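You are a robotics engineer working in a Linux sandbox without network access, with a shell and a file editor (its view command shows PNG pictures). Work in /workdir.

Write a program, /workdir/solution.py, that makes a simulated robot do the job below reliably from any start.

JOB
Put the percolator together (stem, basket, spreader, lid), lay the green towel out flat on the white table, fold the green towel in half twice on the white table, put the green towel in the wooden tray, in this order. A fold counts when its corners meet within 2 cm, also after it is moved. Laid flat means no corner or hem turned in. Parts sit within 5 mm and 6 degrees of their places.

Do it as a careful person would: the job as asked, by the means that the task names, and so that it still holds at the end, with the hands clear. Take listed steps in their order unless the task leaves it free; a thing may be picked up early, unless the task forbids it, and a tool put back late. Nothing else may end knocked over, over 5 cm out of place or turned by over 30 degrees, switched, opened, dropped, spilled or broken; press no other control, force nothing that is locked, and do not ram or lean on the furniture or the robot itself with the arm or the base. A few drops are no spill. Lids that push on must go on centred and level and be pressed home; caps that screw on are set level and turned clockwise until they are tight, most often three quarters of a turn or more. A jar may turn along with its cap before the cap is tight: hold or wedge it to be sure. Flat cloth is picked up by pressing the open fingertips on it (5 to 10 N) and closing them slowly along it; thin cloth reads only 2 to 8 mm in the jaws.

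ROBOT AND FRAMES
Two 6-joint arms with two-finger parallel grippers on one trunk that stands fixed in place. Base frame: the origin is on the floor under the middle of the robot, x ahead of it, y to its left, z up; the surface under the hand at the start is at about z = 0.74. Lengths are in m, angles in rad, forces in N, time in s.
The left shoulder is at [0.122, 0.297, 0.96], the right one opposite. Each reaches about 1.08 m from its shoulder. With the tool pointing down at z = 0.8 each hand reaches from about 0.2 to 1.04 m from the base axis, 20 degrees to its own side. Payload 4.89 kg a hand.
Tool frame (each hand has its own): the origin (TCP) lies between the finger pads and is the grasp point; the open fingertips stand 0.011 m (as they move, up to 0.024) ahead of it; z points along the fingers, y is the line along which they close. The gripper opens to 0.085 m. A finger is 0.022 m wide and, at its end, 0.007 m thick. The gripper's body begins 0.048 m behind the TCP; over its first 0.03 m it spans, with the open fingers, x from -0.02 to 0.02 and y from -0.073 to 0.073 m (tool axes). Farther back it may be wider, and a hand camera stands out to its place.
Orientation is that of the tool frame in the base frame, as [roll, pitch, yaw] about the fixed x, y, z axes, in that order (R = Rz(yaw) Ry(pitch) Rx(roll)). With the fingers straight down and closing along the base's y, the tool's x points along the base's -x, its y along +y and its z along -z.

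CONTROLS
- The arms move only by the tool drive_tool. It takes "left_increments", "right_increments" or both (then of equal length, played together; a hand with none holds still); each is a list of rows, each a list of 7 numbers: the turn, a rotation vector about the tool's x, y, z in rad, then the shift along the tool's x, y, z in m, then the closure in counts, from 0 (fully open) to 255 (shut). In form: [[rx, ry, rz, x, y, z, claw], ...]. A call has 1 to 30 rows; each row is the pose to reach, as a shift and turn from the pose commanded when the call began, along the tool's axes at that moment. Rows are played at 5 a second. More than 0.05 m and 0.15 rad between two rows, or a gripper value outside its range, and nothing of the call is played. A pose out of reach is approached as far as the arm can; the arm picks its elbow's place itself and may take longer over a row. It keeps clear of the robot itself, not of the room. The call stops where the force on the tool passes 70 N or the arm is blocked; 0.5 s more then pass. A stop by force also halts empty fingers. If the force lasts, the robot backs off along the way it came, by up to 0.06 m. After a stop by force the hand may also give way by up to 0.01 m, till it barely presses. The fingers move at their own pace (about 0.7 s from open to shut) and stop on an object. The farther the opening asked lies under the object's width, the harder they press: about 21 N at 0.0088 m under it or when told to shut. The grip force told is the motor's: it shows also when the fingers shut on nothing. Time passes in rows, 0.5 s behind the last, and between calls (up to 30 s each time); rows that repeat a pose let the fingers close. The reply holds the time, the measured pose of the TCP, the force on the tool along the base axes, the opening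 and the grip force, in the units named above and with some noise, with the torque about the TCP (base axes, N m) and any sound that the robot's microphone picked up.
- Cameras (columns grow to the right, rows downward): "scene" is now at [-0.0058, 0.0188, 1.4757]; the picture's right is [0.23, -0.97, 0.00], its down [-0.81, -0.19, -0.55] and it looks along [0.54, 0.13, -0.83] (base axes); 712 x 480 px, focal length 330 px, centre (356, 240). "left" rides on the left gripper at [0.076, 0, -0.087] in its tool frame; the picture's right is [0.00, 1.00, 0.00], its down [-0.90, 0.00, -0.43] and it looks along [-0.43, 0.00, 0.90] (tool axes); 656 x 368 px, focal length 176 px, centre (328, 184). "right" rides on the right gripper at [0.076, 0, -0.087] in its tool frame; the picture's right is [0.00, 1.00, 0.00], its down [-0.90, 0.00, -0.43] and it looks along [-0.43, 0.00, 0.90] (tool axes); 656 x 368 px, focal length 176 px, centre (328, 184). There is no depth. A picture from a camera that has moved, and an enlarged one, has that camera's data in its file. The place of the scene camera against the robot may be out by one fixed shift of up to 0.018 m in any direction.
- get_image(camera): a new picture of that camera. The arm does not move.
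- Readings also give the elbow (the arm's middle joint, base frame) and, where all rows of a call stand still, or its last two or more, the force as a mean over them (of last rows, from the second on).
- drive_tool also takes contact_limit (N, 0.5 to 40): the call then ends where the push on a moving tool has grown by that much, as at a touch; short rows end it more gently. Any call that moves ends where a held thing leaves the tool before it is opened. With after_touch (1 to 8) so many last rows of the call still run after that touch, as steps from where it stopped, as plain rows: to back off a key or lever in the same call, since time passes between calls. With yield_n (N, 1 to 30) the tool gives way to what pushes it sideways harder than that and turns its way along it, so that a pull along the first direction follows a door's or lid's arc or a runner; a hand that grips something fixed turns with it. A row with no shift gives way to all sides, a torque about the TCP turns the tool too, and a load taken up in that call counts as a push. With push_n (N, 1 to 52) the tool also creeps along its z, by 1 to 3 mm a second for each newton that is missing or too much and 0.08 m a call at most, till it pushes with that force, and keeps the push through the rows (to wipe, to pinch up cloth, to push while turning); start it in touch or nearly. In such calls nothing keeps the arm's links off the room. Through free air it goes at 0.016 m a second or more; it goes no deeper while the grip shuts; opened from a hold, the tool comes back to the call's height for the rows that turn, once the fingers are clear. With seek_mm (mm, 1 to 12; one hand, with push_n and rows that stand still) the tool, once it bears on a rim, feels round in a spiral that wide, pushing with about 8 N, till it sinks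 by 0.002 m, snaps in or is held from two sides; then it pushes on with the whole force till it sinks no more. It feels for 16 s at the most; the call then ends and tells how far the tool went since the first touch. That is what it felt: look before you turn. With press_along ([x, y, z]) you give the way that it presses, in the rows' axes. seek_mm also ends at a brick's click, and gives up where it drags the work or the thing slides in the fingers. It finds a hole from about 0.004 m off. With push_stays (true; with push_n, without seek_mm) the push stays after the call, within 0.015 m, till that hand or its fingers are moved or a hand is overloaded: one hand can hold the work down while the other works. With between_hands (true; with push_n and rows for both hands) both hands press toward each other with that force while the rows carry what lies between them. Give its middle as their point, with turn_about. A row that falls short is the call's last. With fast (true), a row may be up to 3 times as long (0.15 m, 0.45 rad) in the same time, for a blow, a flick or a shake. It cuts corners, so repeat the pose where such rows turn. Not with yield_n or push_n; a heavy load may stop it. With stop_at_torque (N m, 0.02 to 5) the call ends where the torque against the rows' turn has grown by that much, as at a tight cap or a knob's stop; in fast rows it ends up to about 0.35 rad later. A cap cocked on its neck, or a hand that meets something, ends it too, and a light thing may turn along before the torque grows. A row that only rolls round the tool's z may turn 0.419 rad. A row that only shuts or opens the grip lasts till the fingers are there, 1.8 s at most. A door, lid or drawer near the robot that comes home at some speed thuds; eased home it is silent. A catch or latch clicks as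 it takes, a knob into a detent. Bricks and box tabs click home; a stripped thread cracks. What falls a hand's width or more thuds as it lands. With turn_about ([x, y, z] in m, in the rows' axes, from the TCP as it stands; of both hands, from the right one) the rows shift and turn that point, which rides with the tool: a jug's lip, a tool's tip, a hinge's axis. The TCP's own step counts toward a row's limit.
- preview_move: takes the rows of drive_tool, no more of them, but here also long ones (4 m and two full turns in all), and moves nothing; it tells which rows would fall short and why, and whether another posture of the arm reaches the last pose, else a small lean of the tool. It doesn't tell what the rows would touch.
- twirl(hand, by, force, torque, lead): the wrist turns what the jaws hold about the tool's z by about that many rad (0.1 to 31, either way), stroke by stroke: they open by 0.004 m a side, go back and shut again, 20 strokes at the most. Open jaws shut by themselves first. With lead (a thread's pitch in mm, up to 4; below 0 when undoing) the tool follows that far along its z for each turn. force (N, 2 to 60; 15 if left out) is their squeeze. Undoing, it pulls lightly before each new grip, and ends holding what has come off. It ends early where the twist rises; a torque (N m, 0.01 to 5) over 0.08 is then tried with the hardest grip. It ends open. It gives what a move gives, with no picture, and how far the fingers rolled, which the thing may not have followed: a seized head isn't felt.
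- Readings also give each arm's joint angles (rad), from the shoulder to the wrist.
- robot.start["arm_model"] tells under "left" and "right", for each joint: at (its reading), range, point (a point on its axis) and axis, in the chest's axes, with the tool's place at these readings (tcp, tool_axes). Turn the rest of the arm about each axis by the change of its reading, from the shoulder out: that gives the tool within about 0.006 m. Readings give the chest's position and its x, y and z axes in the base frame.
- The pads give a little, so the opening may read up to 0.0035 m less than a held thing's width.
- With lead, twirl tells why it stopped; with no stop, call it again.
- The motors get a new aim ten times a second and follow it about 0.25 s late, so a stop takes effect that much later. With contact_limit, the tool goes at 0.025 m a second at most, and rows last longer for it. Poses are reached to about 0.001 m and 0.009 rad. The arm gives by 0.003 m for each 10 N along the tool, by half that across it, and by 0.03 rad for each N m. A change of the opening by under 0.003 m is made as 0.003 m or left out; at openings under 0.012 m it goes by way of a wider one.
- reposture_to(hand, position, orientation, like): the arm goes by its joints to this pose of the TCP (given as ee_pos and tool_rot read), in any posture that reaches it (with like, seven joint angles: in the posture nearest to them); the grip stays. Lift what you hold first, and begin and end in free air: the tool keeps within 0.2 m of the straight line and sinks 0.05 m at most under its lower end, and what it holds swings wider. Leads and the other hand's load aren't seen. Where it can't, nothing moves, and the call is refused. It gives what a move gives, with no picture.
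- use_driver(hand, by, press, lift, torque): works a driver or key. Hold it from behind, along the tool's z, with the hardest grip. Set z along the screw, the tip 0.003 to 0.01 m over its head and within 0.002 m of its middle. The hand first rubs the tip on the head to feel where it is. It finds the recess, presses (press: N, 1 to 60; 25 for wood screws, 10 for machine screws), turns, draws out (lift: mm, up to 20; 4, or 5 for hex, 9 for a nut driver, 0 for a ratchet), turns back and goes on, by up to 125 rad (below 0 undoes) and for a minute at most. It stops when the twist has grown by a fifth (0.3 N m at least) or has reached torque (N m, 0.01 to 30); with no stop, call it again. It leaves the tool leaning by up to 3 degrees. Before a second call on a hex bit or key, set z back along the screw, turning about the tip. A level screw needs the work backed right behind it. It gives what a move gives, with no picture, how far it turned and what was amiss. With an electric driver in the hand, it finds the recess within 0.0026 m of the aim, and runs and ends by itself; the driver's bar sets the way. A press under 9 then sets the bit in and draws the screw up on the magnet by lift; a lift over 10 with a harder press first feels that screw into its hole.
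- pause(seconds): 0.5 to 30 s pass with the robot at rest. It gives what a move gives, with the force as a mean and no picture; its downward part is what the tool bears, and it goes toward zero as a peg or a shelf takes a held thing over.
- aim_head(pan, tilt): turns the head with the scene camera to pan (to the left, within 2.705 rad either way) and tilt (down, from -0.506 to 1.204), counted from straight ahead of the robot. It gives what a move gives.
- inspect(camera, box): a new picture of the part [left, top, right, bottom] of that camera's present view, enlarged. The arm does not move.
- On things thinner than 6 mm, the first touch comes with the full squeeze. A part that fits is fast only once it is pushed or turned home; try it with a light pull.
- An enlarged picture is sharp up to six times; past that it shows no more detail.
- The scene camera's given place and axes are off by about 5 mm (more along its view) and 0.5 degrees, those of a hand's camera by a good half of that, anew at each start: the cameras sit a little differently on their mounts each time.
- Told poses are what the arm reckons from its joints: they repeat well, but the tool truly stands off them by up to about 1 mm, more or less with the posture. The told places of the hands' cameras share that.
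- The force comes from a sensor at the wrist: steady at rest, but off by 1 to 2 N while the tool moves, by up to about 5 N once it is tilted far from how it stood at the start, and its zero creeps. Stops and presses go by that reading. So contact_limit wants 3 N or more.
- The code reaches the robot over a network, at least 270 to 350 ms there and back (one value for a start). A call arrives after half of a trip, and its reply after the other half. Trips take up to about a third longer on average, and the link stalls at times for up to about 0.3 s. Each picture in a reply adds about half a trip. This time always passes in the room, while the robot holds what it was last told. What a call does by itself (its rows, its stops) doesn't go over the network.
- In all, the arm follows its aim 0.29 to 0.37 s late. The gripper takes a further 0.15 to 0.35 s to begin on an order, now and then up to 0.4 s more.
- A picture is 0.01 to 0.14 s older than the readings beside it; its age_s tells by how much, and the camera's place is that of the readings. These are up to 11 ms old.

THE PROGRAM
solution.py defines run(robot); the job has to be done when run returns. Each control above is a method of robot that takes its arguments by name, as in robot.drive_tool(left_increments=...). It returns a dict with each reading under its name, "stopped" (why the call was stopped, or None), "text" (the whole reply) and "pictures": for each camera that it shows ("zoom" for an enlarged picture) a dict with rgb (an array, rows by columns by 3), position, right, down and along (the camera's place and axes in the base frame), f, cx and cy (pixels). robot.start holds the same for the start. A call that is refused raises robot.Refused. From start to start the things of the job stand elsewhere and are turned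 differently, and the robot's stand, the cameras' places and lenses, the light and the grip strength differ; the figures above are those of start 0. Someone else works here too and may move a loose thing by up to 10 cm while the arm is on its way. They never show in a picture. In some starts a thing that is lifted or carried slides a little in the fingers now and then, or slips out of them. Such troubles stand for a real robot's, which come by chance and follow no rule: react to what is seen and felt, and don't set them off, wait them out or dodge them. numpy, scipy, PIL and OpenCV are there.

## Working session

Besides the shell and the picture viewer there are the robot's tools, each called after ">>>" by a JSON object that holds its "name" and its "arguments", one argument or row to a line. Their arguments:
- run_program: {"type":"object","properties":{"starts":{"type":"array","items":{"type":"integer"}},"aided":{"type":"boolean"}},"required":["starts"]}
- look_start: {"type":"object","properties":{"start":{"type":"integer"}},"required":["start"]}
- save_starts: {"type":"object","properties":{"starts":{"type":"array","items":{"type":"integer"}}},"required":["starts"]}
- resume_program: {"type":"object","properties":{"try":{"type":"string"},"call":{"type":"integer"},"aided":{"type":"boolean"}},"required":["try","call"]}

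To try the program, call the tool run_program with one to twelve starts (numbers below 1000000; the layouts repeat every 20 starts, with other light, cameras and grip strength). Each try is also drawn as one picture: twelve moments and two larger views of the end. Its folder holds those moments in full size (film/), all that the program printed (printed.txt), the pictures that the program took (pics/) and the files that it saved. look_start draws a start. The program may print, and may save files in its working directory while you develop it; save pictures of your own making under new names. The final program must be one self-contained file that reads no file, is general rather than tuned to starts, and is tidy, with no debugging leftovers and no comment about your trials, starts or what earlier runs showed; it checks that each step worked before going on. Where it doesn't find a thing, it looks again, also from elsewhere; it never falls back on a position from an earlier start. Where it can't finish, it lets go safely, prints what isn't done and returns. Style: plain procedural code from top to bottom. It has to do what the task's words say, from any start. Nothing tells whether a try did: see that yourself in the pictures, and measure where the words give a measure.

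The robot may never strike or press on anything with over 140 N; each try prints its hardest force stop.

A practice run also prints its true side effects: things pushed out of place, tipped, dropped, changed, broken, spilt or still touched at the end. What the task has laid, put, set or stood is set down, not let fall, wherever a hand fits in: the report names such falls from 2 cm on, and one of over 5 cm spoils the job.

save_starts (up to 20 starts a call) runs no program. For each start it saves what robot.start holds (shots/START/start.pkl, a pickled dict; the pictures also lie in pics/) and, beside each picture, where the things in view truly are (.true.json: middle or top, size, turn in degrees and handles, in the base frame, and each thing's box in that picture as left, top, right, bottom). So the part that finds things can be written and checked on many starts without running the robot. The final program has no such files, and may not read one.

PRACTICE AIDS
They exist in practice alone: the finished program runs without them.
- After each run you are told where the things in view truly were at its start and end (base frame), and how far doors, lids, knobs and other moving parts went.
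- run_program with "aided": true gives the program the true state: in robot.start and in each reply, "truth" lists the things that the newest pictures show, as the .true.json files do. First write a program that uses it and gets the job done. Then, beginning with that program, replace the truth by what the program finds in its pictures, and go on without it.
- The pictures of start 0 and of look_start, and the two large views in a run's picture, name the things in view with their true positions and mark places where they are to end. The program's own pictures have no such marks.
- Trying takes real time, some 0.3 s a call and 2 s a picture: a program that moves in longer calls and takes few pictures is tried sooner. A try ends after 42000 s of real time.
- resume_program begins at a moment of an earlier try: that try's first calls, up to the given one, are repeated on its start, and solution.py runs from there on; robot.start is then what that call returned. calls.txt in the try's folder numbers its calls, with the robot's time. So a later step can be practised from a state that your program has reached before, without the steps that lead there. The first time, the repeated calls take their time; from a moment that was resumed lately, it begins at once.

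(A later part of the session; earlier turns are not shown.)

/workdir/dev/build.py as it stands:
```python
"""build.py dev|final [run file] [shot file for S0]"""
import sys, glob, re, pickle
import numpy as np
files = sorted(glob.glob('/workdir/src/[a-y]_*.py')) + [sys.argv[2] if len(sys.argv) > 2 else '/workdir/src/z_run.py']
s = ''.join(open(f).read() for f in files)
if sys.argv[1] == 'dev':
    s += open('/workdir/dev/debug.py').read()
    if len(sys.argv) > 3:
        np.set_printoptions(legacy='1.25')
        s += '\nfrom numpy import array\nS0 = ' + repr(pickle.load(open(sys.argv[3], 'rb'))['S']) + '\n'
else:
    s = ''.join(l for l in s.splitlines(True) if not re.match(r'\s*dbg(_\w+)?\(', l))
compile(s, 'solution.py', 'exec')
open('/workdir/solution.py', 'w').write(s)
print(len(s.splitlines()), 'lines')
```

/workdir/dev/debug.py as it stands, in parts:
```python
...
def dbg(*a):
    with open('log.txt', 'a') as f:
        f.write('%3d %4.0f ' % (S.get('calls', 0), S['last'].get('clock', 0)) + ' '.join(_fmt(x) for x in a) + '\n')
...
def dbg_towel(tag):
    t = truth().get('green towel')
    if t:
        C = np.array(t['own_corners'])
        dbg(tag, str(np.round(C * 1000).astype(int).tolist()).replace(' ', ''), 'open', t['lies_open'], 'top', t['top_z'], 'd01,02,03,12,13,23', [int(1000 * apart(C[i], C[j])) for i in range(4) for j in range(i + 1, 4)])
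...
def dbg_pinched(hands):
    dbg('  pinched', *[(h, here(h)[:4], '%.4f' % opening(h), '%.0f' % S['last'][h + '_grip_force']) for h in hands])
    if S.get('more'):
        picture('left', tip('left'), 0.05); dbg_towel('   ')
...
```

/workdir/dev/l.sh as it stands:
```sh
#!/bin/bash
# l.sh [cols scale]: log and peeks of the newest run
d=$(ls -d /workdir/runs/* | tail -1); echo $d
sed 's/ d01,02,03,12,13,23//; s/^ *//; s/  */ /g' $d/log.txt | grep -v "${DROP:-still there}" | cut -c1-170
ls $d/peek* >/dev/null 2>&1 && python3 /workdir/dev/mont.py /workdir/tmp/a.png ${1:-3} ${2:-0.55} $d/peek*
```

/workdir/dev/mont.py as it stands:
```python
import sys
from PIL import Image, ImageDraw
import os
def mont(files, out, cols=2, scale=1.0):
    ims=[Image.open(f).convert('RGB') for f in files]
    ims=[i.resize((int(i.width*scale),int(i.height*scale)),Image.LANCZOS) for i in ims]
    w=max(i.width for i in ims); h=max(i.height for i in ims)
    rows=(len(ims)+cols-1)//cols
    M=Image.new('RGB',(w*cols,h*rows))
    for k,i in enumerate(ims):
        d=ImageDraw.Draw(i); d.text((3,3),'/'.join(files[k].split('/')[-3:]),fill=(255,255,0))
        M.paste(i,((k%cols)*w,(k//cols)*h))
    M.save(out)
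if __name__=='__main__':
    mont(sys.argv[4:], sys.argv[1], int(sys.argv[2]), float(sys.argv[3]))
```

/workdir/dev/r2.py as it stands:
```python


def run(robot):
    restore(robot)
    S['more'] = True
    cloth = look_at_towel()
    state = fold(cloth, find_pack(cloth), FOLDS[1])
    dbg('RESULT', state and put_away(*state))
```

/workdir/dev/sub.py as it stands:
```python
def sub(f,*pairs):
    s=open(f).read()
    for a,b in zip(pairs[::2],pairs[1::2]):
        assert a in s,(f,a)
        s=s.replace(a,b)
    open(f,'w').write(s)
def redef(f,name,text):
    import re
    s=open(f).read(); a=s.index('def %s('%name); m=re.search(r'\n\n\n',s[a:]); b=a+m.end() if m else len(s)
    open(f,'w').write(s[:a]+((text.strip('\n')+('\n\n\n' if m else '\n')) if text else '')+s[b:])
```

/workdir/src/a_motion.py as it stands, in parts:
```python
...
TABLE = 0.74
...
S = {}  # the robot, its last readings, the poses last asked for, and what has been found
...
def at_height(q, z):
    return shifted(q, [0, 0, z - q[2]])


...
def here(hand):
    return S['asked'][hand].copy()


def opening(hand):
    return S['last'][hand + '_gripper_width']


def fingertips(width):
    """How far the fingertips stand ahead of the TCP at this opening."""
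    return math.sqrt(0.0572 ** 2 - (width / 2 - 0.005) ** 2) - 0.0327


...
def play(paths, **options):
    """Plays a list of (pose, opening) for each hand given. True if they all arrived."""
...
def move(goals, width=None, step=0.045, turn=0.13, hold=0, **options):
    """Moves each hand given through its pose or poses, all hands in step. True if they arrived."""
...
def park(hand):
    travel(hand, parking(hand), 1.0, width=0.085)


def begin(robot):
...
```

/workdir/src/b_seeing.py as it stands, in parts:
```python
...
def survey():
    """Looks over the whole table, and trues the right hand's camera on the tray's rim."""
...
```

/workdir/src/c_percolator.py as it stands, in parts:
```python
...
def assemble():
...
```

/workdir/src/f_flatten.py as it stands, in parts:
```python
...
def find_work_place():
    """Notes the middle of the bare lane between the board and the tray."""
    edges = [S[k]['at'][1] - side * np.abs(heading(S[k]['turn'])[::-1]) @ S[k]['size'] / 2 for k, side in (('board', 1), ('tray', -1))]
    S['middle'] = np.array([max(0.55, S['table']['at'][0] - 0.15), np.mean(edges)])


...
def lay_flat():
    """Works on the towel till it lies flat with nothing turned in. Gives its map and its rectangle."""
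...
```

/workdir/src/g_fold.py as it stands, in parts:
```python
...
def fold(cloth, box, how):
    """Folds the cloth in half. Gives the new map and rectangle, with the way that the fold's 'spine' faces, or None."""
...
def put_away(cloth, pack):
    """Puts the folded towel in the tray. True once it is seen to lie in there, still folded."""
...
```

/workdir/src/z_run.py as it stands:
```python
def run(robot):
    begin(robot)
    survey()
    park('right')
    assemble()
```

View /workdir/tmp/a.png

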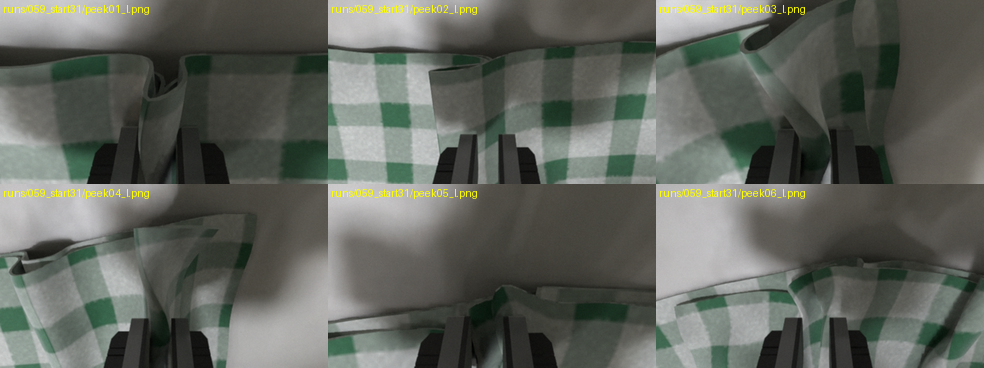

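```bash
cd /workdir && ls runs | tail -2 && sed -i 's/((0.07, 9, 0.006), (0.08, 13, 0.006))/((0.052, 12), (0.06, 14))/' src/g_fold.py && grep -n "pinches'" src/g_fold.py | head -2 && python3 dev/build.py dev dev/r2.py runs/047_start31/shot027.pkl
```

```text
058_start31
059_start31
6:FOLDS = ({'span': 0.225, 'pinches': ((0.045, 7), (0.06, 10)), 'thick': 0.0012, 'hang': 0.208, 'last': 0.008, 'back': 0.0, 'size': (SHORT, LONG / 2)},
7:         {'span': 0.16, 'pinches': ((0.052, 12), (0.06, 14)), 'thick': 0.0028, 'hang': 0.118, 'last': 0.016, 'back': 0.8, 'size': (LONG / 2, SHORT / 2)})
1603 lines
```

>>> {"name": "resume_program", "arguments": {
  "try": "runs/051_start31",
  "call": 165,
  "aided": true
}}

```text
start 31: the program ran to its end; ended at 471 s after 46 calls; force stops 0; side effects: none; picture: runs/060_start31/film.png
truly, at the start (base frame, m): pump stem middle [0.588, 0.564, 0.811], turned 146.0 degrees; coffee basket middle [0.442, 0.565, 0.769], turned -5.0 degrees; spreader disc middle [0.322, 0.584, 0.755], turned 170.0 degrees; percolator lid middle [0.329, 0.338, 0.767], turned 93.0 degrees; green towel middle [0.491, 0.155, 0.757], its own corners [[0.467, 0.282, 0.741], [0.403, 0.184, 0.741], [0.571, 0.094, 0.741], [0.537, 0.273, 0.741]], 31% lying open; white table top [0.625, 0.045, 0.74], turned -90.0 degrees; linen tray top [0.472, -0.373, 0.745], turned -104.0 degrees; percolator pot middle [0.495, 0.385, 0.814], turned -90.0 degrees; draining board middle [0.425, 0.445, 0.744], turned -90.0 degrees
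truly, at the end (base frame, m): pump stem middle [0.588, 0.564, 0.811], turned 146.0 degrees; coffee basket middle [0.442, 0.565, 0.769], turned -5.0 degrees; spreader disc middle [0.322, 0.584, 0.755], turned 170.0 degrees; percolator lid middle [0.329, 0.338, 0.767], turned 93.0 degrees; green towel middle [0.482, -0.36, 0.751], its own corners [[0.602, -0.329, 0.746], [0.601, -0.328, 0.748], [0.612, -0.325, 0.749], [0.604, -0.339, 0.751]], 25% lying open; white table top [0.625, 0.045, 0.74], turned -90.0 degrees; linen tray top [0.472, -0.373, 0.745], turned -104.0 degrees; percolator pot middle [0.495, 0.385, 0.814], turned -90.0 degrees; draining board middle [0.425, 0.445, 0.744], turned -90.0 degrees; wooden tray middle [0.472, -0.373, 0.754], turned -104.0 degrees
```

```bash
cd /workdir && dev/l.sh 3 0.5 | sed 's/ open.*top//'
```

```text
/workdir/runs/060_start31
7 377 pack #2 [298. 294. 224. 226.] fill 0.976
7 377 truth [[698,150,744],[695,149,741],[398,148,741],[406,150,741]] 0.753 (4 300 292 297 289 8)
7 377 FOLD -0.083 -0.011 [0.5505 0.0412]
13 400 pinched (left [ 0.5522 0.1201 0.767 -1.5821] 0.0071 12) (right [ 0.5514 -0.0379 0.7658 1.5595] 0.0032 25)
14 400 [[673,151,744],[671,150,741],[428,150,741],[446,153,741]] 0.769 (3 245 227 243 225 18)
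15 402 pinched (left [ 0.5511 0.1202 0.7733 -1.5821] 0.0048 6) (right [ 0.5496 -0.0378 0.7725 1.5595] 0.0032 26)
16 402 [[669,150,744],[668,149,741],[424,148,741],[443,151,741]] 0.776 (3 245 226 244 225 19)
16 402 lay 0.729 end [0.575 0. ] way -1.309 margin 0.019
18 409 peek01 hanging [[628,220,758],[622,236,762],[625,242,766],[617,235,785]] 0.895 (17 23 32 7 23 21)
20 414 peek02 laid [[649,137,741],[647,139,743],[652,142,745],[649,129,747]] 0.773 (3 7 10 6 10 13)
20 414 pinched (left [ 0.6558 0.0036 0.7729 -2.8798] 0.0044 5) (right [ 0.5032 -0.0373 0.7729 0.2618] 0.0032 26)
21 414 [[649,137,741],[647,139,743],[652,142,745],[649,129,747]] 0.773 (3 7 10 6 10 13)
28 430 pack #9 [229. 225. 146. 141.] fill 0.955
28 430 truth [[649,138,741],[647,140,743],[652,143,745],[650,130,747]] 0.764 (3 7 10 6 11 13)
31 440 tray 0.945 [0.003 0. ] 0.000
31 440 CARRY -1.288 -1.833 0.114
35 449 stopped: stopped in row 7 (right hand): the force on the tool changed by as much as was asked; the commanded pose now lies on the row's line, as far along as t 0.0
35 449 touched -0.002 (-1.700 1.600 1.800)
36 452 jaws 0.0023 (-1.100 0.300 4.900)
37 452 peek03 shut [[649,138,741],[647,141,744],[652,144,745],[649,130,747]] 0.769 (4 7 10 5 11 14)
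39 456 peek04 turned [[670,-54,741],[669,-52,743],[675,-51,745],[666,-62,747]] 0.775 (3 7 10 6 11 14)
41 460 peek05 in [[602,-329,746],[601,-328,748],[612,-325,749],[604,-339,751]] 0.777 (2 11 11 11 11 16)
46 470 tray 0.713 [ 0. -0.003] 0.000
46 470 pack #14 [231. 233. 144. 132.] fill 0.964
46 470 truth [[602,-329,746],[601,-328,748],[612,-325,749],[604,-339,751]] 0.776 (2 11 11 11 11 16)
46 470 RESULT True
46 470 real time 424
```

```bash
cd /workdir && python3 - <<'E'
exec(open('dev/sub.py').read())
redef('src/e_cloth_moves.py','pinch','''
def pinch(goals, width, force, last=None):
    """Presses the open fingertips on the cloth and closes them slowly along it."""
    move({h: [at_height(q, TABLE + 0.07), at_height(q, TABLE + fingertips(width) + 0.005)] for h, q in goals.items()}, width=width, step=0.03)
    move({h: here(h) for h in goals}, hold=4, push_n=min(force, 8))
    for _ in range(4):
        if play({h: [(here(h), w) for w in (*np.arange(width, 0.019, -0.0065), 0.016)] for h in goals}, push_n=force):
            break
        width = min(opening(h) for h in goals)
    for _ in range(2):
        if move({h: here(h) for h in goals}, width=0.0, push_n=last or force):
            break
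    dbg_pinched(goals)
''')
E
cat > dev/r1.py <<'E'


def run(robot):
    begin(robot)
    survey()
    park('right')
    assemble()
    find_work_place()
    variant = int(1000 * robot.start['right_ee_pos'][0]) % 2
    dbg('middle', S['middle'], 'variant', variant)
    FOLDS[1]['pinches'] = ((0.052, 12, (12, 2)[variant]), (0.06, 14))
    state = lay_flat()
    dbg_towel('FLAT')
    for how in FOLDS:
        state = state and fold(*state, how)
        S['more'] = True
    dbg('RESULT', state and put_away(*state))
E
python3 dev/build.py dev dev/r1.py
```

```text
1609 lines
```

>>> {"name": "run_program", "arguments": {
  "starts": [40,41,42,43,45,46,49,50,53,55],
  "aided": true
}}

```text
start 40: the program ran to its end; ended at 162 s after 93 calls; force stops 0; side effects: none; picture: runs/061_start40/film.png
truly, at the start (base frame, m): pump stem middle [0.611, 0.65, 0.811], turned 152.0 degrees; coffee basket middle [0.445, 0.648, 0.769], turned 88.0 degrees; spreader disc middle [0.333, 0.6, 0.757], turned -102.0 degrees; percolator lid middle [0.339, 0.403, 0.765], turned -118.0 degrees; green towel middle [0.541, 0.255, 0.757], its own corners [[0.518, 0.381, 0.741], [0.453, 0.284, 0.741], [0.621, 0.194, 0.741], [0.587, 0.373, 0.741]], 31% lying open; white table top [0.675, 0.145, 0.74], turned -90.0 degrees; linen tray top [0.554, -0.25, 0.745], turned -73.0 degrees; percolator pot middle [0.546, 0.485, 0.814], turned -90.0 degrees; draining board middle [0.475, 0.545, 0.744], turned -90.0 degrees
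truly, at the end (base frame, m): pump stem middle [0.621, 0.741, 0.763], turned 174.0 degrees; coffee basket middle [0.445, 0.648, 0.769], turned 88.0 degrees; spreader disc middle [0.333, 0.6, 0.757], turned -102.0 degrees; percolator lid middle [0.339, 0.403, 0.765], turned -118.0 degrees; green towel middle [0.541, 0.255, 0.757], its own corners [[0.518, 0.381, 0.741], [0.453, 0.284, 0.741], [0.621, 0.194, 0.741], [0.587, 0.373, 0.741]], 31% lying open; white table top [0.675, 0.145, 0.74], turned -90.0 degrees; linen tray top [0.554, -0.25, 0.745], turned -73.0 degrees; percolator pot middle [0.546, 0.485, 0.814], turned -90.0 degrees; draining board middle [0.475, 0.545, 0.744], turned -90.0 degrees; wooden tray middle [0.554, -0.25, 0.754], turned -73.0 degrees
emble()
    ~~~~~~~~^^
  File "solution.py", line 768, in assemble
    offset = fit_in(name, offset * (name != 'lid'))
  File "solution.py", line 733, in fit_in
    find_part(name, later)
    ~~~~~~~~~^^^^^^^^^^^^^
  File "solution.py", line 611, in find_part
    raise Unfinished(f'the {name} was not found standing on the table')
<run_path>.Unfinished: the stem was not found standing on the table

start 41: the program ran to its end; ended at 197 s after 115 calls; force stops 0; side effects: none; picture: runs/061_start41/film.png
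truly, at the start (base frame, m): pump stem middle [0.67, 0.492, 0.808], turned -123.0 degrees; coffee basket middle [0.478, 0.463, 0.769], turned -90.0 degrees; spreader disc middle [0.357, 0.5, 0.757], turned -170.0 degrees; percolator lid middle [0.368, 0.299, 0.767], turned -168.0 degrees; green towel middle [0.541, 0.105, 0.757], its own corners [[0.518, 0.231, 0.741], [0.453, 0.134, 0.741], [0.621, 0.044, 0.741], [0.587, 0.223, 0.741]], 31% lying open; white table top [0.675, -0.005, 0.74], turned -90.0 degrees; linen tray top [0.532, -0.443, 0.745], turned -90.0 degrees; percolator pot middle [0.546, 0.335, 0.814], turned -90.0 degrees; draining board middle [0.475, 0.395, 0.744], turned -90.0 degrees; wooden tray middle [0.532, -0.443, 0.754], turned -90.0 degrees
truly, at the end (base frame, m): pump stem middle [0.761, 0.444, 0.802], turned -134.0 degrees; coffee basket middle [0.478, 0.463, 0.769], turned -90.0 degrees; spreader disc middle [0.357, 0.5, 0.757], turned -170.0 degrees; percolator lid middle [0.368, 0.299, 0.767], turned -168.0 degrees; green towel middle [0.541, 0.105, 0.757], its own corners [[0.518, 0.231, 0.741], [0.453, 0.134, 0.741], [0.621, 0.044, 0.741], [0.587, 0.223, 0.741]], 31% lying open; white table top [0.675, -0.005, 0.74], turned -90.0 degrees; linen tray top [0.532, -0.443, 0.745], turned -90.0 degrees; percolator pot middle [0.546, 0.335, 0.814], turned -90.0 degrees; draining board middle [0.475, 0.395, 0.744], turned -90.0 degrees; wooden tray middle [0.532, -0.443, 0.754], turned -90.0 degrees
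emble()
    ~~~~~~~~^^
  File "solution.py", line 768, in assemble
    offset = fit_in(name, offset * (name != 'lid'))
  File "solution.py", line 733, in fit_in
    find_part(name, later)
    ~~~~~~~~~^^^^^^^^^^^^^
  File "solution.py", line 611, in find_part
    raise Unfinished(f'the {name} was not found standing on the table')
<run_path>.Unfinished: the stem was not found standing on the table

start 42: the program ran to its end; ended at 163 s after 91 calls; force stops 0; side effects: none; picture: runs/061_start42/film.png
truly, at the start (base frame, m): pump stem middle [0.648, 0.604, 0.811], turned -35.0 degrees; coffee basket middle [0.478, 0.563, 0.769], turned -90.0 degrees; spreader disc middle [0.361, 0.549, 0.757], turned 91.0 degrees; percolator lid middle [0.33, 0.403, 0.767], turned 21.0 degrees; green towel middle [0.541, 0.205, 0.757], its own corners [[0.518, 0.331, 0.741], [0.453, 0.234, 0.741], [0.621, 0.144, 0.741], [0.587, 0.323, 0.741]], 31% lying open; white table top [0.675, 0.095, 0.74], turned -90.0 degrees; linen tray top [0.498, -0.316, 0.745], turned -84.0 degrees; percolator pot middle [0.546, 0.435, 0.814], turned -90.0 degrees; draining board middle [0.475, 0.495, 0.744], turned -90.0 degrees
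truly, at the end (base frame, m): pump stem middle [0.751, 0.654, 0.763], turned -71.0 degrees; coffee basket middle [0.478, 0.563, 0.769], turned -90.0 degrees; spreader disc middle [0.361, 0.549, 0.757], turned 91.0 degrees; percolator lid middle [0.33, 0.403, 0.767], turned 21.0 degrees; green towel middle [0.541, 0.205, 0.757], its own corners [[0.518, 0.331, 0.741], [0.453, 0.234, 0.741], [0.621, 0.144, 0.741], [0.587, 0.323, 0.741]], 31% lying open; white table top [0.675, 0.095, 0.74], turned -90.0 degrees; linen tray top [0.498, -0.316, 0.745], turned -84.0 degrees; percolator pot middle [0.546, 0.435, 0.814], turned -90.0 degrees; draining board middle [0.475, 0.495, 0.744], turned -90.0 degrees; wooden tray middle [0.498, -0.316, 0.754], turned -84.0 degrees
emble()
    ~~~~~~~~^^
  File "solution.py", line 768, in assemble
    offset = fit_in(name, offset * (name != 'lid'))
  File "solution.py", line 733, in fit_in
    find_part(name, later)
    ~~~~~~~~~^^^^^^^^^^^^^
  File "solution.py", line 611, in find_part
    raise Unfinished(f'the {name} was not found standing on the table')
<run_path>.Unfinished: the stem was not found standing on the table

start 43: the program ran to its end; ended at 705 s after 310 calls; force stops 0; side effects: none; picture: runs/061_start43/film.png
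truly, at the start (base frame, m): pump stem middle [0.713, 0.704, 0.811], turned 17.0 degrees; coffee basket middle [0.579, 0.681, 0.769], turned -165.0 degrees; spreader disc middle [0.425, 0.707, 0.757], turned 50.0 degrees; percolator lid middle [0.468, 0.497, 0.767], turned 98.0 degrees; green towel middle [0.641, 0.305, 0.757], its own corners [[0.618, 0.431, 0.741], [0.553, 0.334, 0.741], [0.721, 0.244, 0.741], [0.687, 0.423, 0.741]], 31% lying open; white table top [0.775, 0.195, 0.74], turned -90.0 degrees; linen tray top [0.643, -0.222, 0.745], turned -116.0 degrees; percolator pot middle [0.646, 0.535, 0.814], turned -90.0 degrees; draining board middle [0.575, 0.595, 0.744], turned -90.0 degrees; wooden tray middle [0.643, -0.222, 0.754], turned -116.0 degrees
truly, at the end (base frame, m): pump stem middle [0.635, 0.533, 0.815], turned 15.0 degrees; coffee basket middle [0.634, 0.533, 0.833], turned -166.0 degrees; spreader disc middle [0.635, 0.533, 0.861], turned 45.0 degrees; percolator lid middle [0.635, 0.535, 0.89], turned 98.0 degrees; green towel middle [0.655, -0.203, 0.753], its own corners [[0.59, -0.107, 0.759], [0.616, -0.092, 0.765], [0.618, -0.093, 0.758], [0.62, -0.093, 0.754]], 25% lying open; white table top [0.775, 0.195, 0.74], turned -90.0 degrees; linen tray top [0.643, -0.222, 0.745], turned -116.0 degrees; wooden tray middle [0.643, -0.222, 0.754], turned -116.0 degrees; percolator pot middle [0.646, 0.535, 0.814], turned -90.0 degrees; draining board middle [0.575, 0.595, 0.744], turned -90.0 degrees

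start 45: the program ran to its end; ended at 538 s after 254 calls; force stops 0; side effects: none; picture: runs/061_start45/film.png
truly, at the start (base frame, m): pump stem middle [0.697, 0.583, 0.811], turned 142.0 degrees; coffee basket middle [0.515, 0.569, 0.769], turned 16.0 degrees; spreader disc middle [0.402, 0.571, 0.757], turned 89.0 degrees; percolator lid middle [0.387, 0.401, 0.767], turned -47.0 degrees; green towel middle [0.591, 0.205, 0.757], its own corners [[0.568, 0.331, 0.741], [0.503, 0.234, 0.741], [0.671, 0.144, 0.741], [0.637, 0.323, 0.741]], 31% lying open; white table top [0.725, 0.095, 0.74], turned -90.0 degrees; linen tray top [0.601, -0.329, 0.745], turned -82.0 degrees; percolator pot middle [0.596, 0.435, 0.814], turned -90.0 degrees; draining board middle [0.525, 0.495, 0.744], turned -90.0 degrees
truly, at the end (base frame, m): pump stem middle [0.585, 0.434, 0.815], turned 141.0 degrees; coffee basket middle [0.584, 0.434, 0.833], turned 15.0 degrees; spreader disc middle [0.585, 0.434, 0.861], turned 89.0 degrees; percolator lid middle [0.586, 0.434, 0.89], turned -47.0 degrees; green towel middle [0.597, -0.301, 0.753], its own corners [[0.728, -0.252, 0.746], [0.632, -0.18, 0.741], [0.621, -0.176, 0.777], [0.715, -0.245, 0.746]], 32% lying open; white table top [0.725, 0.095, 0.74], turned -90.0 degrees; linen tray top [0.601, -0.329, 0.745], turned -82.0 degrees; percolator pot middle [0.596, 0.435, 0.814], turned -90.0 degrees; wooden tray middle [0.601, -0.329, 0.754], turned -82.0 degrees; draining board middle [0.525, 0.495, 0.744], turned -90.0 degrees

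start 46: the program ran to its end; ended at 533 s after 242 calls; force stops 0; side effects: none; picture: runs/061_start46/film.png
truly, at the start (base frame, m): pump stem middle [0.697, 0.618, 0.811], turned -133.0 degrees; coffee basket middle [0.531, 0.682, 0.767], turned 149.0 degrees; spreader disc middle [0.409, 0.672, 0.757], turned -102.0 degrees; percolator lid middle [0.372, 0.437, 0.765], turned -134.0 degrees; green towel middle [0.591, 0.255, 0.757], its own corners [[0.568, 0.381, 0.741], [0.503, 0.284, 0.741], [0.671, 0.194, 0.741], [0.637, 0.373, 0.741]], 31% lying open; white table top [0.725, 0.145, 0.74], turned -90.0 degrees; linen tray top [0.528, -0.253, 0.745], turned -115.0 degrees; percolator pot middle [0.596, 0.485, 0.814], turned -90.0 degrees; draining board middle [0.525, 0.545, 0.744], turned -90.0 degrees
truly, at the end (base frame, m): pump stem middle [0.584, 0.484, 0.815], turned -134.0 degrees; coffee basket middle [0.584, 0.484, 0.833], turned 149.0 degrees; spreader disc middle [0.583, 0.484, 0.861], turned -101.0 degrees; percolator lid middle [0.584, 0.485, 0.89], turned -134.0 degrees; green towel middle [0.542, 0.226, 0.746], its own corners [[0.474, 0.342, 0.741], [0.452, 0.312, 0.743], [0.475, 0.333, 0.743], [0.458, 0.319, 0.745]], 27% lying open; white table top [0.725, 0.145, 0.74], turned -90.0 degrees; linen tray top [0.528, -0.253, 0.745], turned -115.0 degrees; percolator pot middle [0.596, 0.485, 0.814], turned -90.0 degrees; draining board middle [0.525, 0.545, 0.744], turned -90.0 degrees; wooden tray middle [0.528, -0.253, 0.754], turned -115.0 degrees

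start 49: the program ran to its end; ended at 548 s after 252 calls; force stops 0; side effects: none; picture: runs/061_start49/film.png
truly, at the start (base frame, m): pump stem middle [0.684, 0.534, 0.811], turned 103.0 degrees; coffee basket middle [0.578, 0.513, 0.769], turned -90.0 degrees; spreader disc middle [0.442, 0.569, 0.757], turned -47.0 degrees; percolator lid middle [0.447, 0.303, 0.765], turned 103.0 degrees; green towel middle [0.641, 0.155, 0.757], its own corners [[0.617, 0.282, 0.741], [0.553, 0.184, 0.741], [0.721, 0.094, 0.741], [0.687, 0.274, 0.741]], 31% lying open; white table top [0.775, 0.045, 0.74], turned -90.0 degrees; linen tray top [0.638, -0.388, 0.745], turned -91.0 degrees; percolator pot middle [0.645, 0.385, 0.814], turned -90.0 degrees; draining board middle [0.575, 0.445, 0.744], turned -90.0 degrees
truly, at the end (base frame, m): pump stem middle [0.634, 0.384, 0.815], turned 102.0 degrees; coffee basket middle [0.634, 0.384, 0.833], turned -90.0 degrees; spreader disc middle [0.634, 0.383, 0.861], turned -47.0 degrees; percolator lid middle [0.635, 0.385, 0.89], turned 103.0 degrees; green towel middle [0.643, -0.378, 0.749], its own corners [[0.553, -0.29, 0.746], [0.542, -0.3, 0.747], [0.535, -0.3, 0.747], [0.551, -0.291, 0.75]], 27% lying open; white table top [0.775, 0.045, 0.74], turned -90.0 degrees; linen tray top [0.638, -0.388, 0.745], turned -91.0 degrees; wooden tray middle [0.638, -0.388, 0.754], turned -91.0 degrees; percolator pot middle [0.646, 0.385, 0.814], turned -90.0 degrees; draining board middle [0.575, 0.445, 0.744], turned -90.0 degrees

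start 50: the program ran to its end; ended at 1054 s after 451 calls; force stops 0; side effects: none; picture: runs/061_start50/film.png
truly, at the start (base frame, m): pump stem middle [0.718, 0.567, 0.811], turned -101.0 degrees; coffee basket middle [0.578, 0.563, 0.769], turned -90.0 degrees; spreader disc middle [0.438, 0.585, 0.757], turned 61.0 degrees; percolator lid middle [0.47, 0.433, 0.767], turned -90.0 degrees; green towel middle [0.641, 0.205, 0.757], its own corners [[0.618, 0.331, 0.741], [0.553, 0.234, 0.741], [0.721, 0.144, 0.741], [0.687, 0.323, 0.741]], 31% lying open; white table top [0.775, 0.095, 0.74], turned -90.0 degrees; linen tray top [0.68, -0.302, 0.745], turned -114.0 degrees; percolator pot middle [0.646, 0.435, 0.814], turned -90.0 degrees; draining board middle [0.575, 0.495, 0.744], turned -90.0 degrees; wooden tray middle [0.68, -0.302, 0.754], turned -114.0 degrees
truly, at the end (base frame, m): pump stem middle [0.635, 0.435, 0.815], turned -102.0 degrees; coffee basket middle [0.635, 0.435, 0.833], turned -90.0 degrees; spreader disc middle [0.634, 0.435, 0.861], turned 60.0 degrees; percolator lid middle [0.634, 0.435, 0.89], turned -90.0 degrees; green towel middle [0.624, 0.117, 0.742], its own corners [[0.396, 0.268, 0.741], [0.852, 0.25, 0.741], [0.842, -0.042, 0.741], [0.401, -0.019, 0.741]], 98% lying open; white table top [0.775, 0.095, 0.74], turned -90.0 degrees; linen tray top [0.68, -0.302, 0.745], turned -114.0 degrees; percolator pot middle [0.646, 0.435, 0.814], turned -90.0 degrees; wooden tray middle [0.68, -0.302, 0.754], turned -114.0 degrees; draining board middle [0.575, 0.495, 0.744], turned -90.0 degrees
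Traceback (most recent call last):
  File "solution.py", line 1587, in run
    _run(_Spy(robot))
    ~~~~^^^^^^^^^^^^^
  File "solution.py", line 1502, in run
    state = lay_flat()
  File "solution.py", line 1360, in lay_flat
    raise Unfinished('the towel does not lie flat')
<run_path>.Unfinished: the towel does not lie flat

start 53: the program ran to its end; ended at 516 s after 234 calls; force stops 0; side effects: none; picture: runs/061_start53/film.png
truly, at the start (base frame, m): pump stem middle [0.713, 0.628, 0.81], turned -153.0 degrees; coffee basket middle [0.561, 0.667, 0.769], turned -105.0 degrees; spreader disc middle [0.359, 0.645, 0.757], turned 116.0 degrees; percolator lid middle [0.385, 0.451, 0.767], turned -161.0 degrees; green towel middle [0.591, 0.255, 0.757], its own corners [[0.568, 0.381, 0.741], [0.503, 0.284, 0.741], [0.671, 0.194, 0.741], [0.637, 0.373, 0.741]], 31% lying open; white table top [0.725, 0.145, 0.74], turned -90.0 degrees; linen tray top [0.586, -0.298, 0.745], turned -78.0 degrees; percolator pot middle [0.596, 0.485, 0.814], turned -90.0 degrees; wooden tray middle [0.586, -0.298, 0.754], turned -78.0 degrees; draining board middle [0.525, 0.545, 0.744], turned -90.0 degrees
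truly, at the end (base frame, m): pump stem middle [0.584, 0.485, 0.815], turned -155.0 degrees; coffee basket middle [0.584, 0.485, 0.833], turned -106.0 degrees; spreader disc middle [0.584, 0.485, 0.861], turned 116.0 degrees; percolator lid middle [0.586, 0.484, 0.89], turned -161.0 degrees; green towel middle [0.512, 0.172, 0.744], its own corners [[0.412, 0.263, 0.749], [0.429, 0.275, 0.741], [0.437, 0.27, 0.741], [0.433, 0.265, 0.741]], 28% lying open; white table top [0.725, 0.145, 0.74], turned -90.0 degrees; linen tray top [0.586, -0.298, 0.745], turned -78.0 degrees; percolator pot middle [0.596, 0.485, 0.814], turned -90.0 degrees; draining board middle [0.525, 0.545, 0.744], turned -90.0 degrees; wooden tray middle [0.586, -0.298, 0.754], turned -78.0 degrees

start 55: the program ran to its end; ended at 534 s after 221 calls; force stops 0; side effects: none; picture: runs/061_start55/film.png
truly, at the start (base frame, m): pump stem middle [0.644, 0.55, 0.811], turned -96.0 degrees; coffee basket middle [0.528, 0.513, 0.769], turned -90.0 degrees; spreader disc middle [0.414, 0.477, 0.757], turned -148.0 degrees; percolator lid middle [0.395, 0.308, 0.766], turned -20.0 degrees; green towel middle [0.591, 0.155, 0.757], its own corners [[0.568, 0.281, 0.741], [0.503, 0.184, 0.741], [0.671, 0.094, 0.741], [0.637, 0.273, 0.741]], 31% lying open; white table top [0.725, 0.045, 0.74], turned -90.0 degrees; linen tray top [0.596, -0.358, 0.745], turned -64.0 degrees; percolator pot middle [0.596, 0.385, 0.814], turned -90.0 degrees; draining board middle [0.525, 0.445, 0.744], turned -90.0 degrees; wooden tray middle [0.596, -0.358, 0.754], turned -64.0 degrees
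truly, at the end (base frame, m): pump stem middle [0.584, 0.384, 0.815], turned -96.0 degrees; coffee basket middle [0.584, 0.384, 0.833], turned -90.0 degrees; spreader disc middle [0.584, 0.384, 0.861], turned -148.0 degrees; percolator lid middle [0.585, 0.386, 0.89], turned -20.0 degrees; green towel middle [0.58, 0.06, 0.743], its own corners [[0.418, 0.165, 0.741], [0.453, 0.175, 0.748], [0.746, 0.15, 0.741], [0.712, 0.167, 0.741]], 52% lying open; white table top [0.725, 0.045, 0.74], turned -90.0 degrees; linen tray top [0.596, -0.358, 0.745], turned -64.0 degrees; percolator pot middle [0.596, 0.385, 0.814], turned -90.0 degrees; draining board middle [0.525, 0.445, 0.744], turned -90.0 degrees; wooden tray middle [0.596, -0.358, 0.754], turned -64.0 degrees
```

```bash
cd /workdir; for s in 40 41 42; do echo "== $s"; sed -n '/calibrated left/,/Traceback/p' runs/061_start$s/log.txt | grep -v furniture | sed 's/^ *//; s/  */ /g' | cut -c1-135 | head -22; done
```

```text
== 40
34 58 calibrated left [-0. -0.002 0. 0. 0. -0.0006 -0.0011 0.0015 -0.0001 -0.0027 0.005 0.0028] 0.324
37 70 seen stem #18 [ 0.6137 0.6504 0.7531 -0.0382 0.0402] 0.727 err [0.3 2.9 4. ] tilt 3.2/0
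39 73 seen stem #19 [ 0.6116 0.6495 0.7485 0.0011 -0.0028] 0.943 err [ 0.7 -0.6 -0.5] tilt 0.2/0
41 76 seen stem #20 [ 0.6117 0.6496 0.7482 -0.0022 0.0037] 0.932 err [ 0.6 -0.2 -0.8] tilt 0.2/0
41 76 grip stem -1.571 0.000 0.000 0.026
43 79 before the grip stem #21 [0.6119 0.6495 0.7484 0. 0. ] 0.932 err [ 0.9 -0.5 -0.6] tilt 0.0/0
48 90 stopped: stopped in row 8 (left hand): the held thing left the tool; the commanded pose is now the measured one 0.131 0.002
53 98 seen pot #22 [0.5343 0.484 0.7486 0.0085 0.0054] 0.878 err [-0.7 -0.7 -0.4] tilt 0.6/0
55 100 seen pot #23 [ 0.5363 0.4845 0.7489 -0.0051 0.0006] 0.947 err [ 0.4 -0.4 -0.1] tilt 0.3/0
57 103 seated stem #24 [0.531 0.487 0.7527 0. 0. ] 0.278 err [ -90. -254. 51.7] tilt 0.0/116
57 103 offset [-0.0046 0.0023 0. ] hub 0.262 pot [0.0001 0. ] 0.867
59 106 seated stem #25 [0.5396 0.4856 0.7527 0. 0. ] 0.236 err [ -81.4 -255.4 51.7] tilt 0.0/116
59 106 offset [0.0039 0.001 0. ] hub 0.381 pot [ 0.0002 -0. ] 0.910
61 109 seen stem #26 [ 0.6073 0.6271 0.7419 0.1485 -0.0062] 0.250 err [ -4.6 -114.3 40.3] tilt 8.5/116
63 112 seen stem #27 [ 0.6032 0.6298 0.7504 -0.0029 0.2108] 0.227 err [-17.9 -98.4 48.1] tilt 11.9/116
71 123 overview basket [0.4465 0.6485] 1.005
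71 123 overview spreader [0.3345 0.6005] 0.978
71 123 overview lid [0.3405 0.4065] 0.663
71 123 overview stem [0.6325 0.7105] 0.453
73 127 seen stem #32 [ 0.6348 0.7156 0.7463 -0.002 0.2993] 0.443 err [13.7 -7.6 42.7] tilt 16.7/116
75 130 seen stem #33 [ 0.6325 0.7078 0.7447 -0.0168 -0.1834] 0.364 err [ 10.5 -44.4 42.7] tilt 10.4/116
89 151 overview basket [0.4465 0.6485] 1.008
== 41
34 58 calibrated left [-0.0013 -0.0028 0. 0. 0. -0.0005 -0.0024 0.0024 0.0024 0.0022 -0.0033 0.0076] 0.397
37 70 seen stem #18 [ 0.6385 0.477 0.7514 -0.1496 -0.0032] 0.261 err [-119.7 32.8 10.7] tilt 8.5/0
39 73 seen stem #19 [ 0.659 0.4834 0.754 0.0109 -0.0546] 0.273 err [-89.3 36. 13.9] tilt 3.2/0
47 85 overview basket [0.4765 0.4635] 1.106
47 85 overview spreader [0.3545 0.4995] 1.025
47 85 overview lid [0.3665 0.2995] 0.791
47 85 overview stem [0.7425 0.4435] 0.737
49 89 seen stem #24 [0.7488 0.4446 0.742 0.0052 0.0405] 0.795 err [0.1 3.1 1.9] tilt 2.3/0
51 92 seen stem #25 [ 0.7478 0.4444 0.7394 0.0143 -0.0124] 0.898 err [-0.3 -0.4 -0.6] tilt 1.1/0
51 92 grip stem -1.571 0.110 0.110 0.039
53 95 before the grip stem #26 [0.748 0.445 0.7407 0. 0. ] 0.545 err [-1. 1. 0.7] tilt 0.0/0
58 106 stopped: stopped in row 6 (left hand): the held thing left the tool; the commanded pose is now the measured one 0.244 0.002
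63 114 seen pot #27 [0.5326 0.3347 0.7487 0.0132 0.0073] 0.910 err [-2. 0.2 -0.3] tilt 0.9/0
65 116 seen pot #28 [ 0.5348 0.3356 0.7486 -0.0045 0.002 ] 0.957 err [-1. 0.7 -0.4] tilt 0.3/0
67 119 seated stem #29 [0.5302 0.3365 0.7527 0. 0. ] 0.222 err [-230.8 -107.5 12.7] tilt 0.0/0
67 119 offset [-0.0039 0.001 0. ] hub 0.238 pot [-0.0001 -0.0002] 0.851
69 122 seated stem #30 [0.5375 0.3364 0.7527 0. 0. ] 0.250 err [-223.5 -107.6 12.7] tilt 0.0/0
69 122 offset [0.0032 0.0007 0. ] hub 0.262 pot [ 0.0001 -0.0001] 0.947
71 125 seen stem #31 [0.7611 0.4447 0.742 0.0092 0.0458] 0.830 err [0.7 3.6 1.9] tilt 2.7/0
73 128 seen stem #32 [ 0.7598 0.4444 0.7391 0.0115 -0.0129] 0.864 err [-0.5 -0.4 -0.9] tilt 1.0/0
75 131 seen stem #33 [0.7611 0.4447 0.7418 0.012 0.0549] 0.807 err [0.8 4.1 1.7] tilt 3.2/0
77 134 seen stem #34 [ 0.7602 0.4443 0.739 0.0087 -0.0177] 0.807 err [-0.3 -0.8 -1. ] tilt 1.1/0
== 42
34 60 calibrated left [-0.0026 0.0008 0. 0. 0. -0.0003 -0.0026 0.0001 -0.0028 -0.0027 -0.0001 0.0047] 0.303
37 72 seen stem #18 [0.6478 0.6044 0.7485 0.0074 0.0065] 0.932 err [ 0.3 0.8 -0.5] tilt 0.6/0
39 75 seen stem #19 [ 0.6477 0.6045 0.7488 0.0036 -0.0025] 0.943 err [-0.1 0.3 -0.3] tilt 0.3/0
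39 75 grip stem -1.571 0.110 0.110 0.026
41 79 before the grip stem #20 [0.6476 0.6042 0.7486 0. 0. ] 0.909 err [-0.4 0.2 -0.4] tilt 0.0/0
46 90 stopped: stopped in row 6 (left hand): the held thing left the tool; the commanded pose is now the measured one 0.208 0.001
51 98 seen pot #21 [0.5334 0.435 0.7488 0.0118 0.0031] 0.894 err [-1.4 0.2 -0.2] tilt 0.7/0
53 101 seen pot #22 [ 0.5356 0.4355 0.7489 -0.0042 0.0002] 0.941 err [-0.2 0.5 -0.1] tilt 0.2/0
55 104 seated stem #23 [0.5313 0.4347 0.7529 0. 0. ] 0.194 err [-219.7 -219.3 51.9] tilt 0.0/109
55 104 offset [-0.0037 -0.0006 0. ] hub 0.167 pot [ 0. -0.0001] 0.931
57 106 seated stem #24 [0.5385 0.4373 0.7529 0. 0. ] 0.250 err [-212.5 -216.7 51.9] tilt 0.0/109
57 106 offset [0.0036 0.002 0. ] hub 0.214 pot [-0. -0.0001] 0.947
59 110 seen stem #25 [ 0.6264 0.5818 0.755 -0.0485 0.1925] 0.205 err [-127.6 -60.5 52.8] tilt 11.2/109
61 113 seen stem #26 [0.6258 0.5847 0.7424 0.1045 0.0558] 0.136 err [-118.8 -65.9 41. ] tilt 6.8/109
69 125 overview basket [0.4775 0.5625] 1.099
69 125 overview spreader [0.3595 0.5485] 1.078
69 125 overview lid [0.3275 0.4025] 0.791
69 125 overview stem [0.5655 0.4945] 0.444
71 128 seen stem #31 [0.5663 0.4952 0.7553 0.1191 0.078 ] 0.341 err [-177.3 -154. 53.7] tilt 8.1/109
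73 132 seen stem #32 [0.5539 0.516 0.7432 0.0079 0.1691] 0.273 err [-196.6 -127.6 41.3] tilt 9.6/109
87 153 overview basket [0.4775 0.5625] 1.093
87 153 overview spreader [0.3615 0.5485] 1.073
```

```bash
cd /workdir && sed -n 1,18p src/c_percolator.py; grep -c "left the tool" runs/0{3,4,6}*/log.txt | grep -v ":0"; ls -d runs/0{38,40,41,42,43}* | wc -l; ls runs/061_start40 runs/061_start40/film | tr '\n' ' ' | sed 's/shot[0-9]*.pkl//g'; sed -n 43,51p runs/061_start40/calls.txt | cut -c1-200; grep -h "grip stem" runs/061*/log.txt
```

```text
# ---------------------------------------------------------------- the percolator
# rings: the circular edges. top: the height of the rod, tube, hub or knob that the part is held by; thick: its
# diameter; deep: how far the fingers reach down it; lean: how far they may lean; seat: its base over the pot's.

PARTS = {
    'pot': {'rings': [(0.0508, 0.13), (0.047, 0.13)], 'top': 0.13},
    'stem': {'rings': [(0.0451, 0.0024)], 'top': 0.124, 'thick': 0.007, 'deep': 0.03, 'lean': 0.55, 'seat': 0.004},
    'basket': {'rings': [(0.0409, 0.04), (0.0379, 0.04), (0.0074, 0.04), (0.0044, 0.04)],
               'top': 0.04, 'thick': 0.015, 'deep': 0.018, 'lean': 0.35, 'seat': 0.064},
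    'spreader': {'rings': [(0.0427, 0.0027), (0.0085, 0.016), (0.0042, 0.016)],
                 'top': 0.016, 'thick': 0.017, 'deep': 0.0105, 'lean': 0.25, 'seat': 0.104},
    'lid': {'rings': [(0.0517, 0.008), (0.0125, 0.0314)], 'top': 0.037, 'thick': 0.026, 'deep': 0.014, 'lean': 0.35, 'seat': 0.123},
}
ORDER = ('stem', 'basket', 'spreader', 'lid')
ROD_RINGS = [(0.009, 0.0616), (0.004, 0.122), (0.0026, 0.124)]
LOOSE = [0.01, 0.01, 0.01, 0.1, 0.1]
OVER_POT = 0.95

runs/061_start40/log.txt:1
runs/061_start41/log.txt:1
runs/061_start42/log.txt:1
runs/061_start50/log.txt:1
32
runs/061_start40: calls.txt film film.png log.txt pics printed.txt                                           solution.py  runs/061_start40/film: 00_0s.png 01_14s.png 02_30s.png 03_41s.png 04_56s.png 05_73s.png 06_90s.png 07_101s.png 08_116s.png 09_130s.png 10_148s.png 11_162s.png 43 79.5 s inspect
44 81.8 s drive_tool
45 84.7 s drive_tool
46 86.6 s drive_tool
47 87.9 s drive_tool
48 90.3 s drive_tool
49 92.2 s drive_tool
50 93.7 s drive_tool
51 95.6 s drive_tool
 41   76   grip stem -1.571 0.000 0.000 0.026
 43   79   before the grip stem #21 [0.6119 0.6495 0.7484 0.     0.    ] 0.932 err [ 0.9 -0.5 -0.6] tilt 0.0/0
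 51   92   grip stem -1.571 0.110 0.110 0.039
 53   95   before the grip stem #26 [0.748  0.445  0.7407 0.     0.    ] 0.545 err [-1.   1.   0.7] tilt 0.0/0
 39   75   grip stem -1.571 0.110 0.110 0.026
 41   79   before the grip stem #20 [0.6476 0.6042 0.7486 0.     0.    ] 0.909 err [-0.4  0.2 -0.4] tilt 0.0/0
 39   77   grip stem -1.571 0.110 0.110 0.034
 41   80   before the grip stem #20 [0.7132 0.7053 0.7498 0.     0.    ] 0.818 err [0.2 1.3 0.8] tilt 0.0/0
 39   73   grip stem -1.571 0.110 0.110 0.032
 41   76   before the grip stem #20 [0.6973 0.5826 0.7485 0.     0.    ] 0.875 err [ 0.3 -0.4 -0.5] tilt 0.0/0
 39   74   grip stem -1.571 0.000 0.000 0.038
 41   77   before the grip stem #20 [0.6968 0.6184 0.7493 0.     0.    ] 0.795 err [-0.2  0.4  0.3] tilt 0.0/0
 39   76   grip stem -1.571 0.110 0.110 0.027
 41   79   before the grip stem #20 [0.6839 0.5335 0.7496 0.     0.    ] 0.818 err [-0.1 -0.5  0.6] tilt 0.0/0
 39   76   grip stem -1.571 0.000 0.000 0.026
 41   79   before the grip stem #20 [0.7178 0.5671 0.7492 0.     0.    ] 0.864 err [-0.2  0.1  0.2] tilt 0.0/0
 39   79   grip stem -1.571 0.000 0.099 0.020
 41   82   before the grip stem #20 [0.6996 0.6264 0.7487 0.1947 0.0125] 0.909 err [-1.5 -0.8 -0.5] tilt 11.0/12
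 41   81   grip stem -1.571 0.220 0.220 0.034
 43   85   before the grip stem #21 [0.6446 0.5495 0.7493 0.     0.    ] 0.920 err [ 0.6 -0.5  0.3] tilt 0.0/0grep: runs/03*/log.txt: No such file or directory
```

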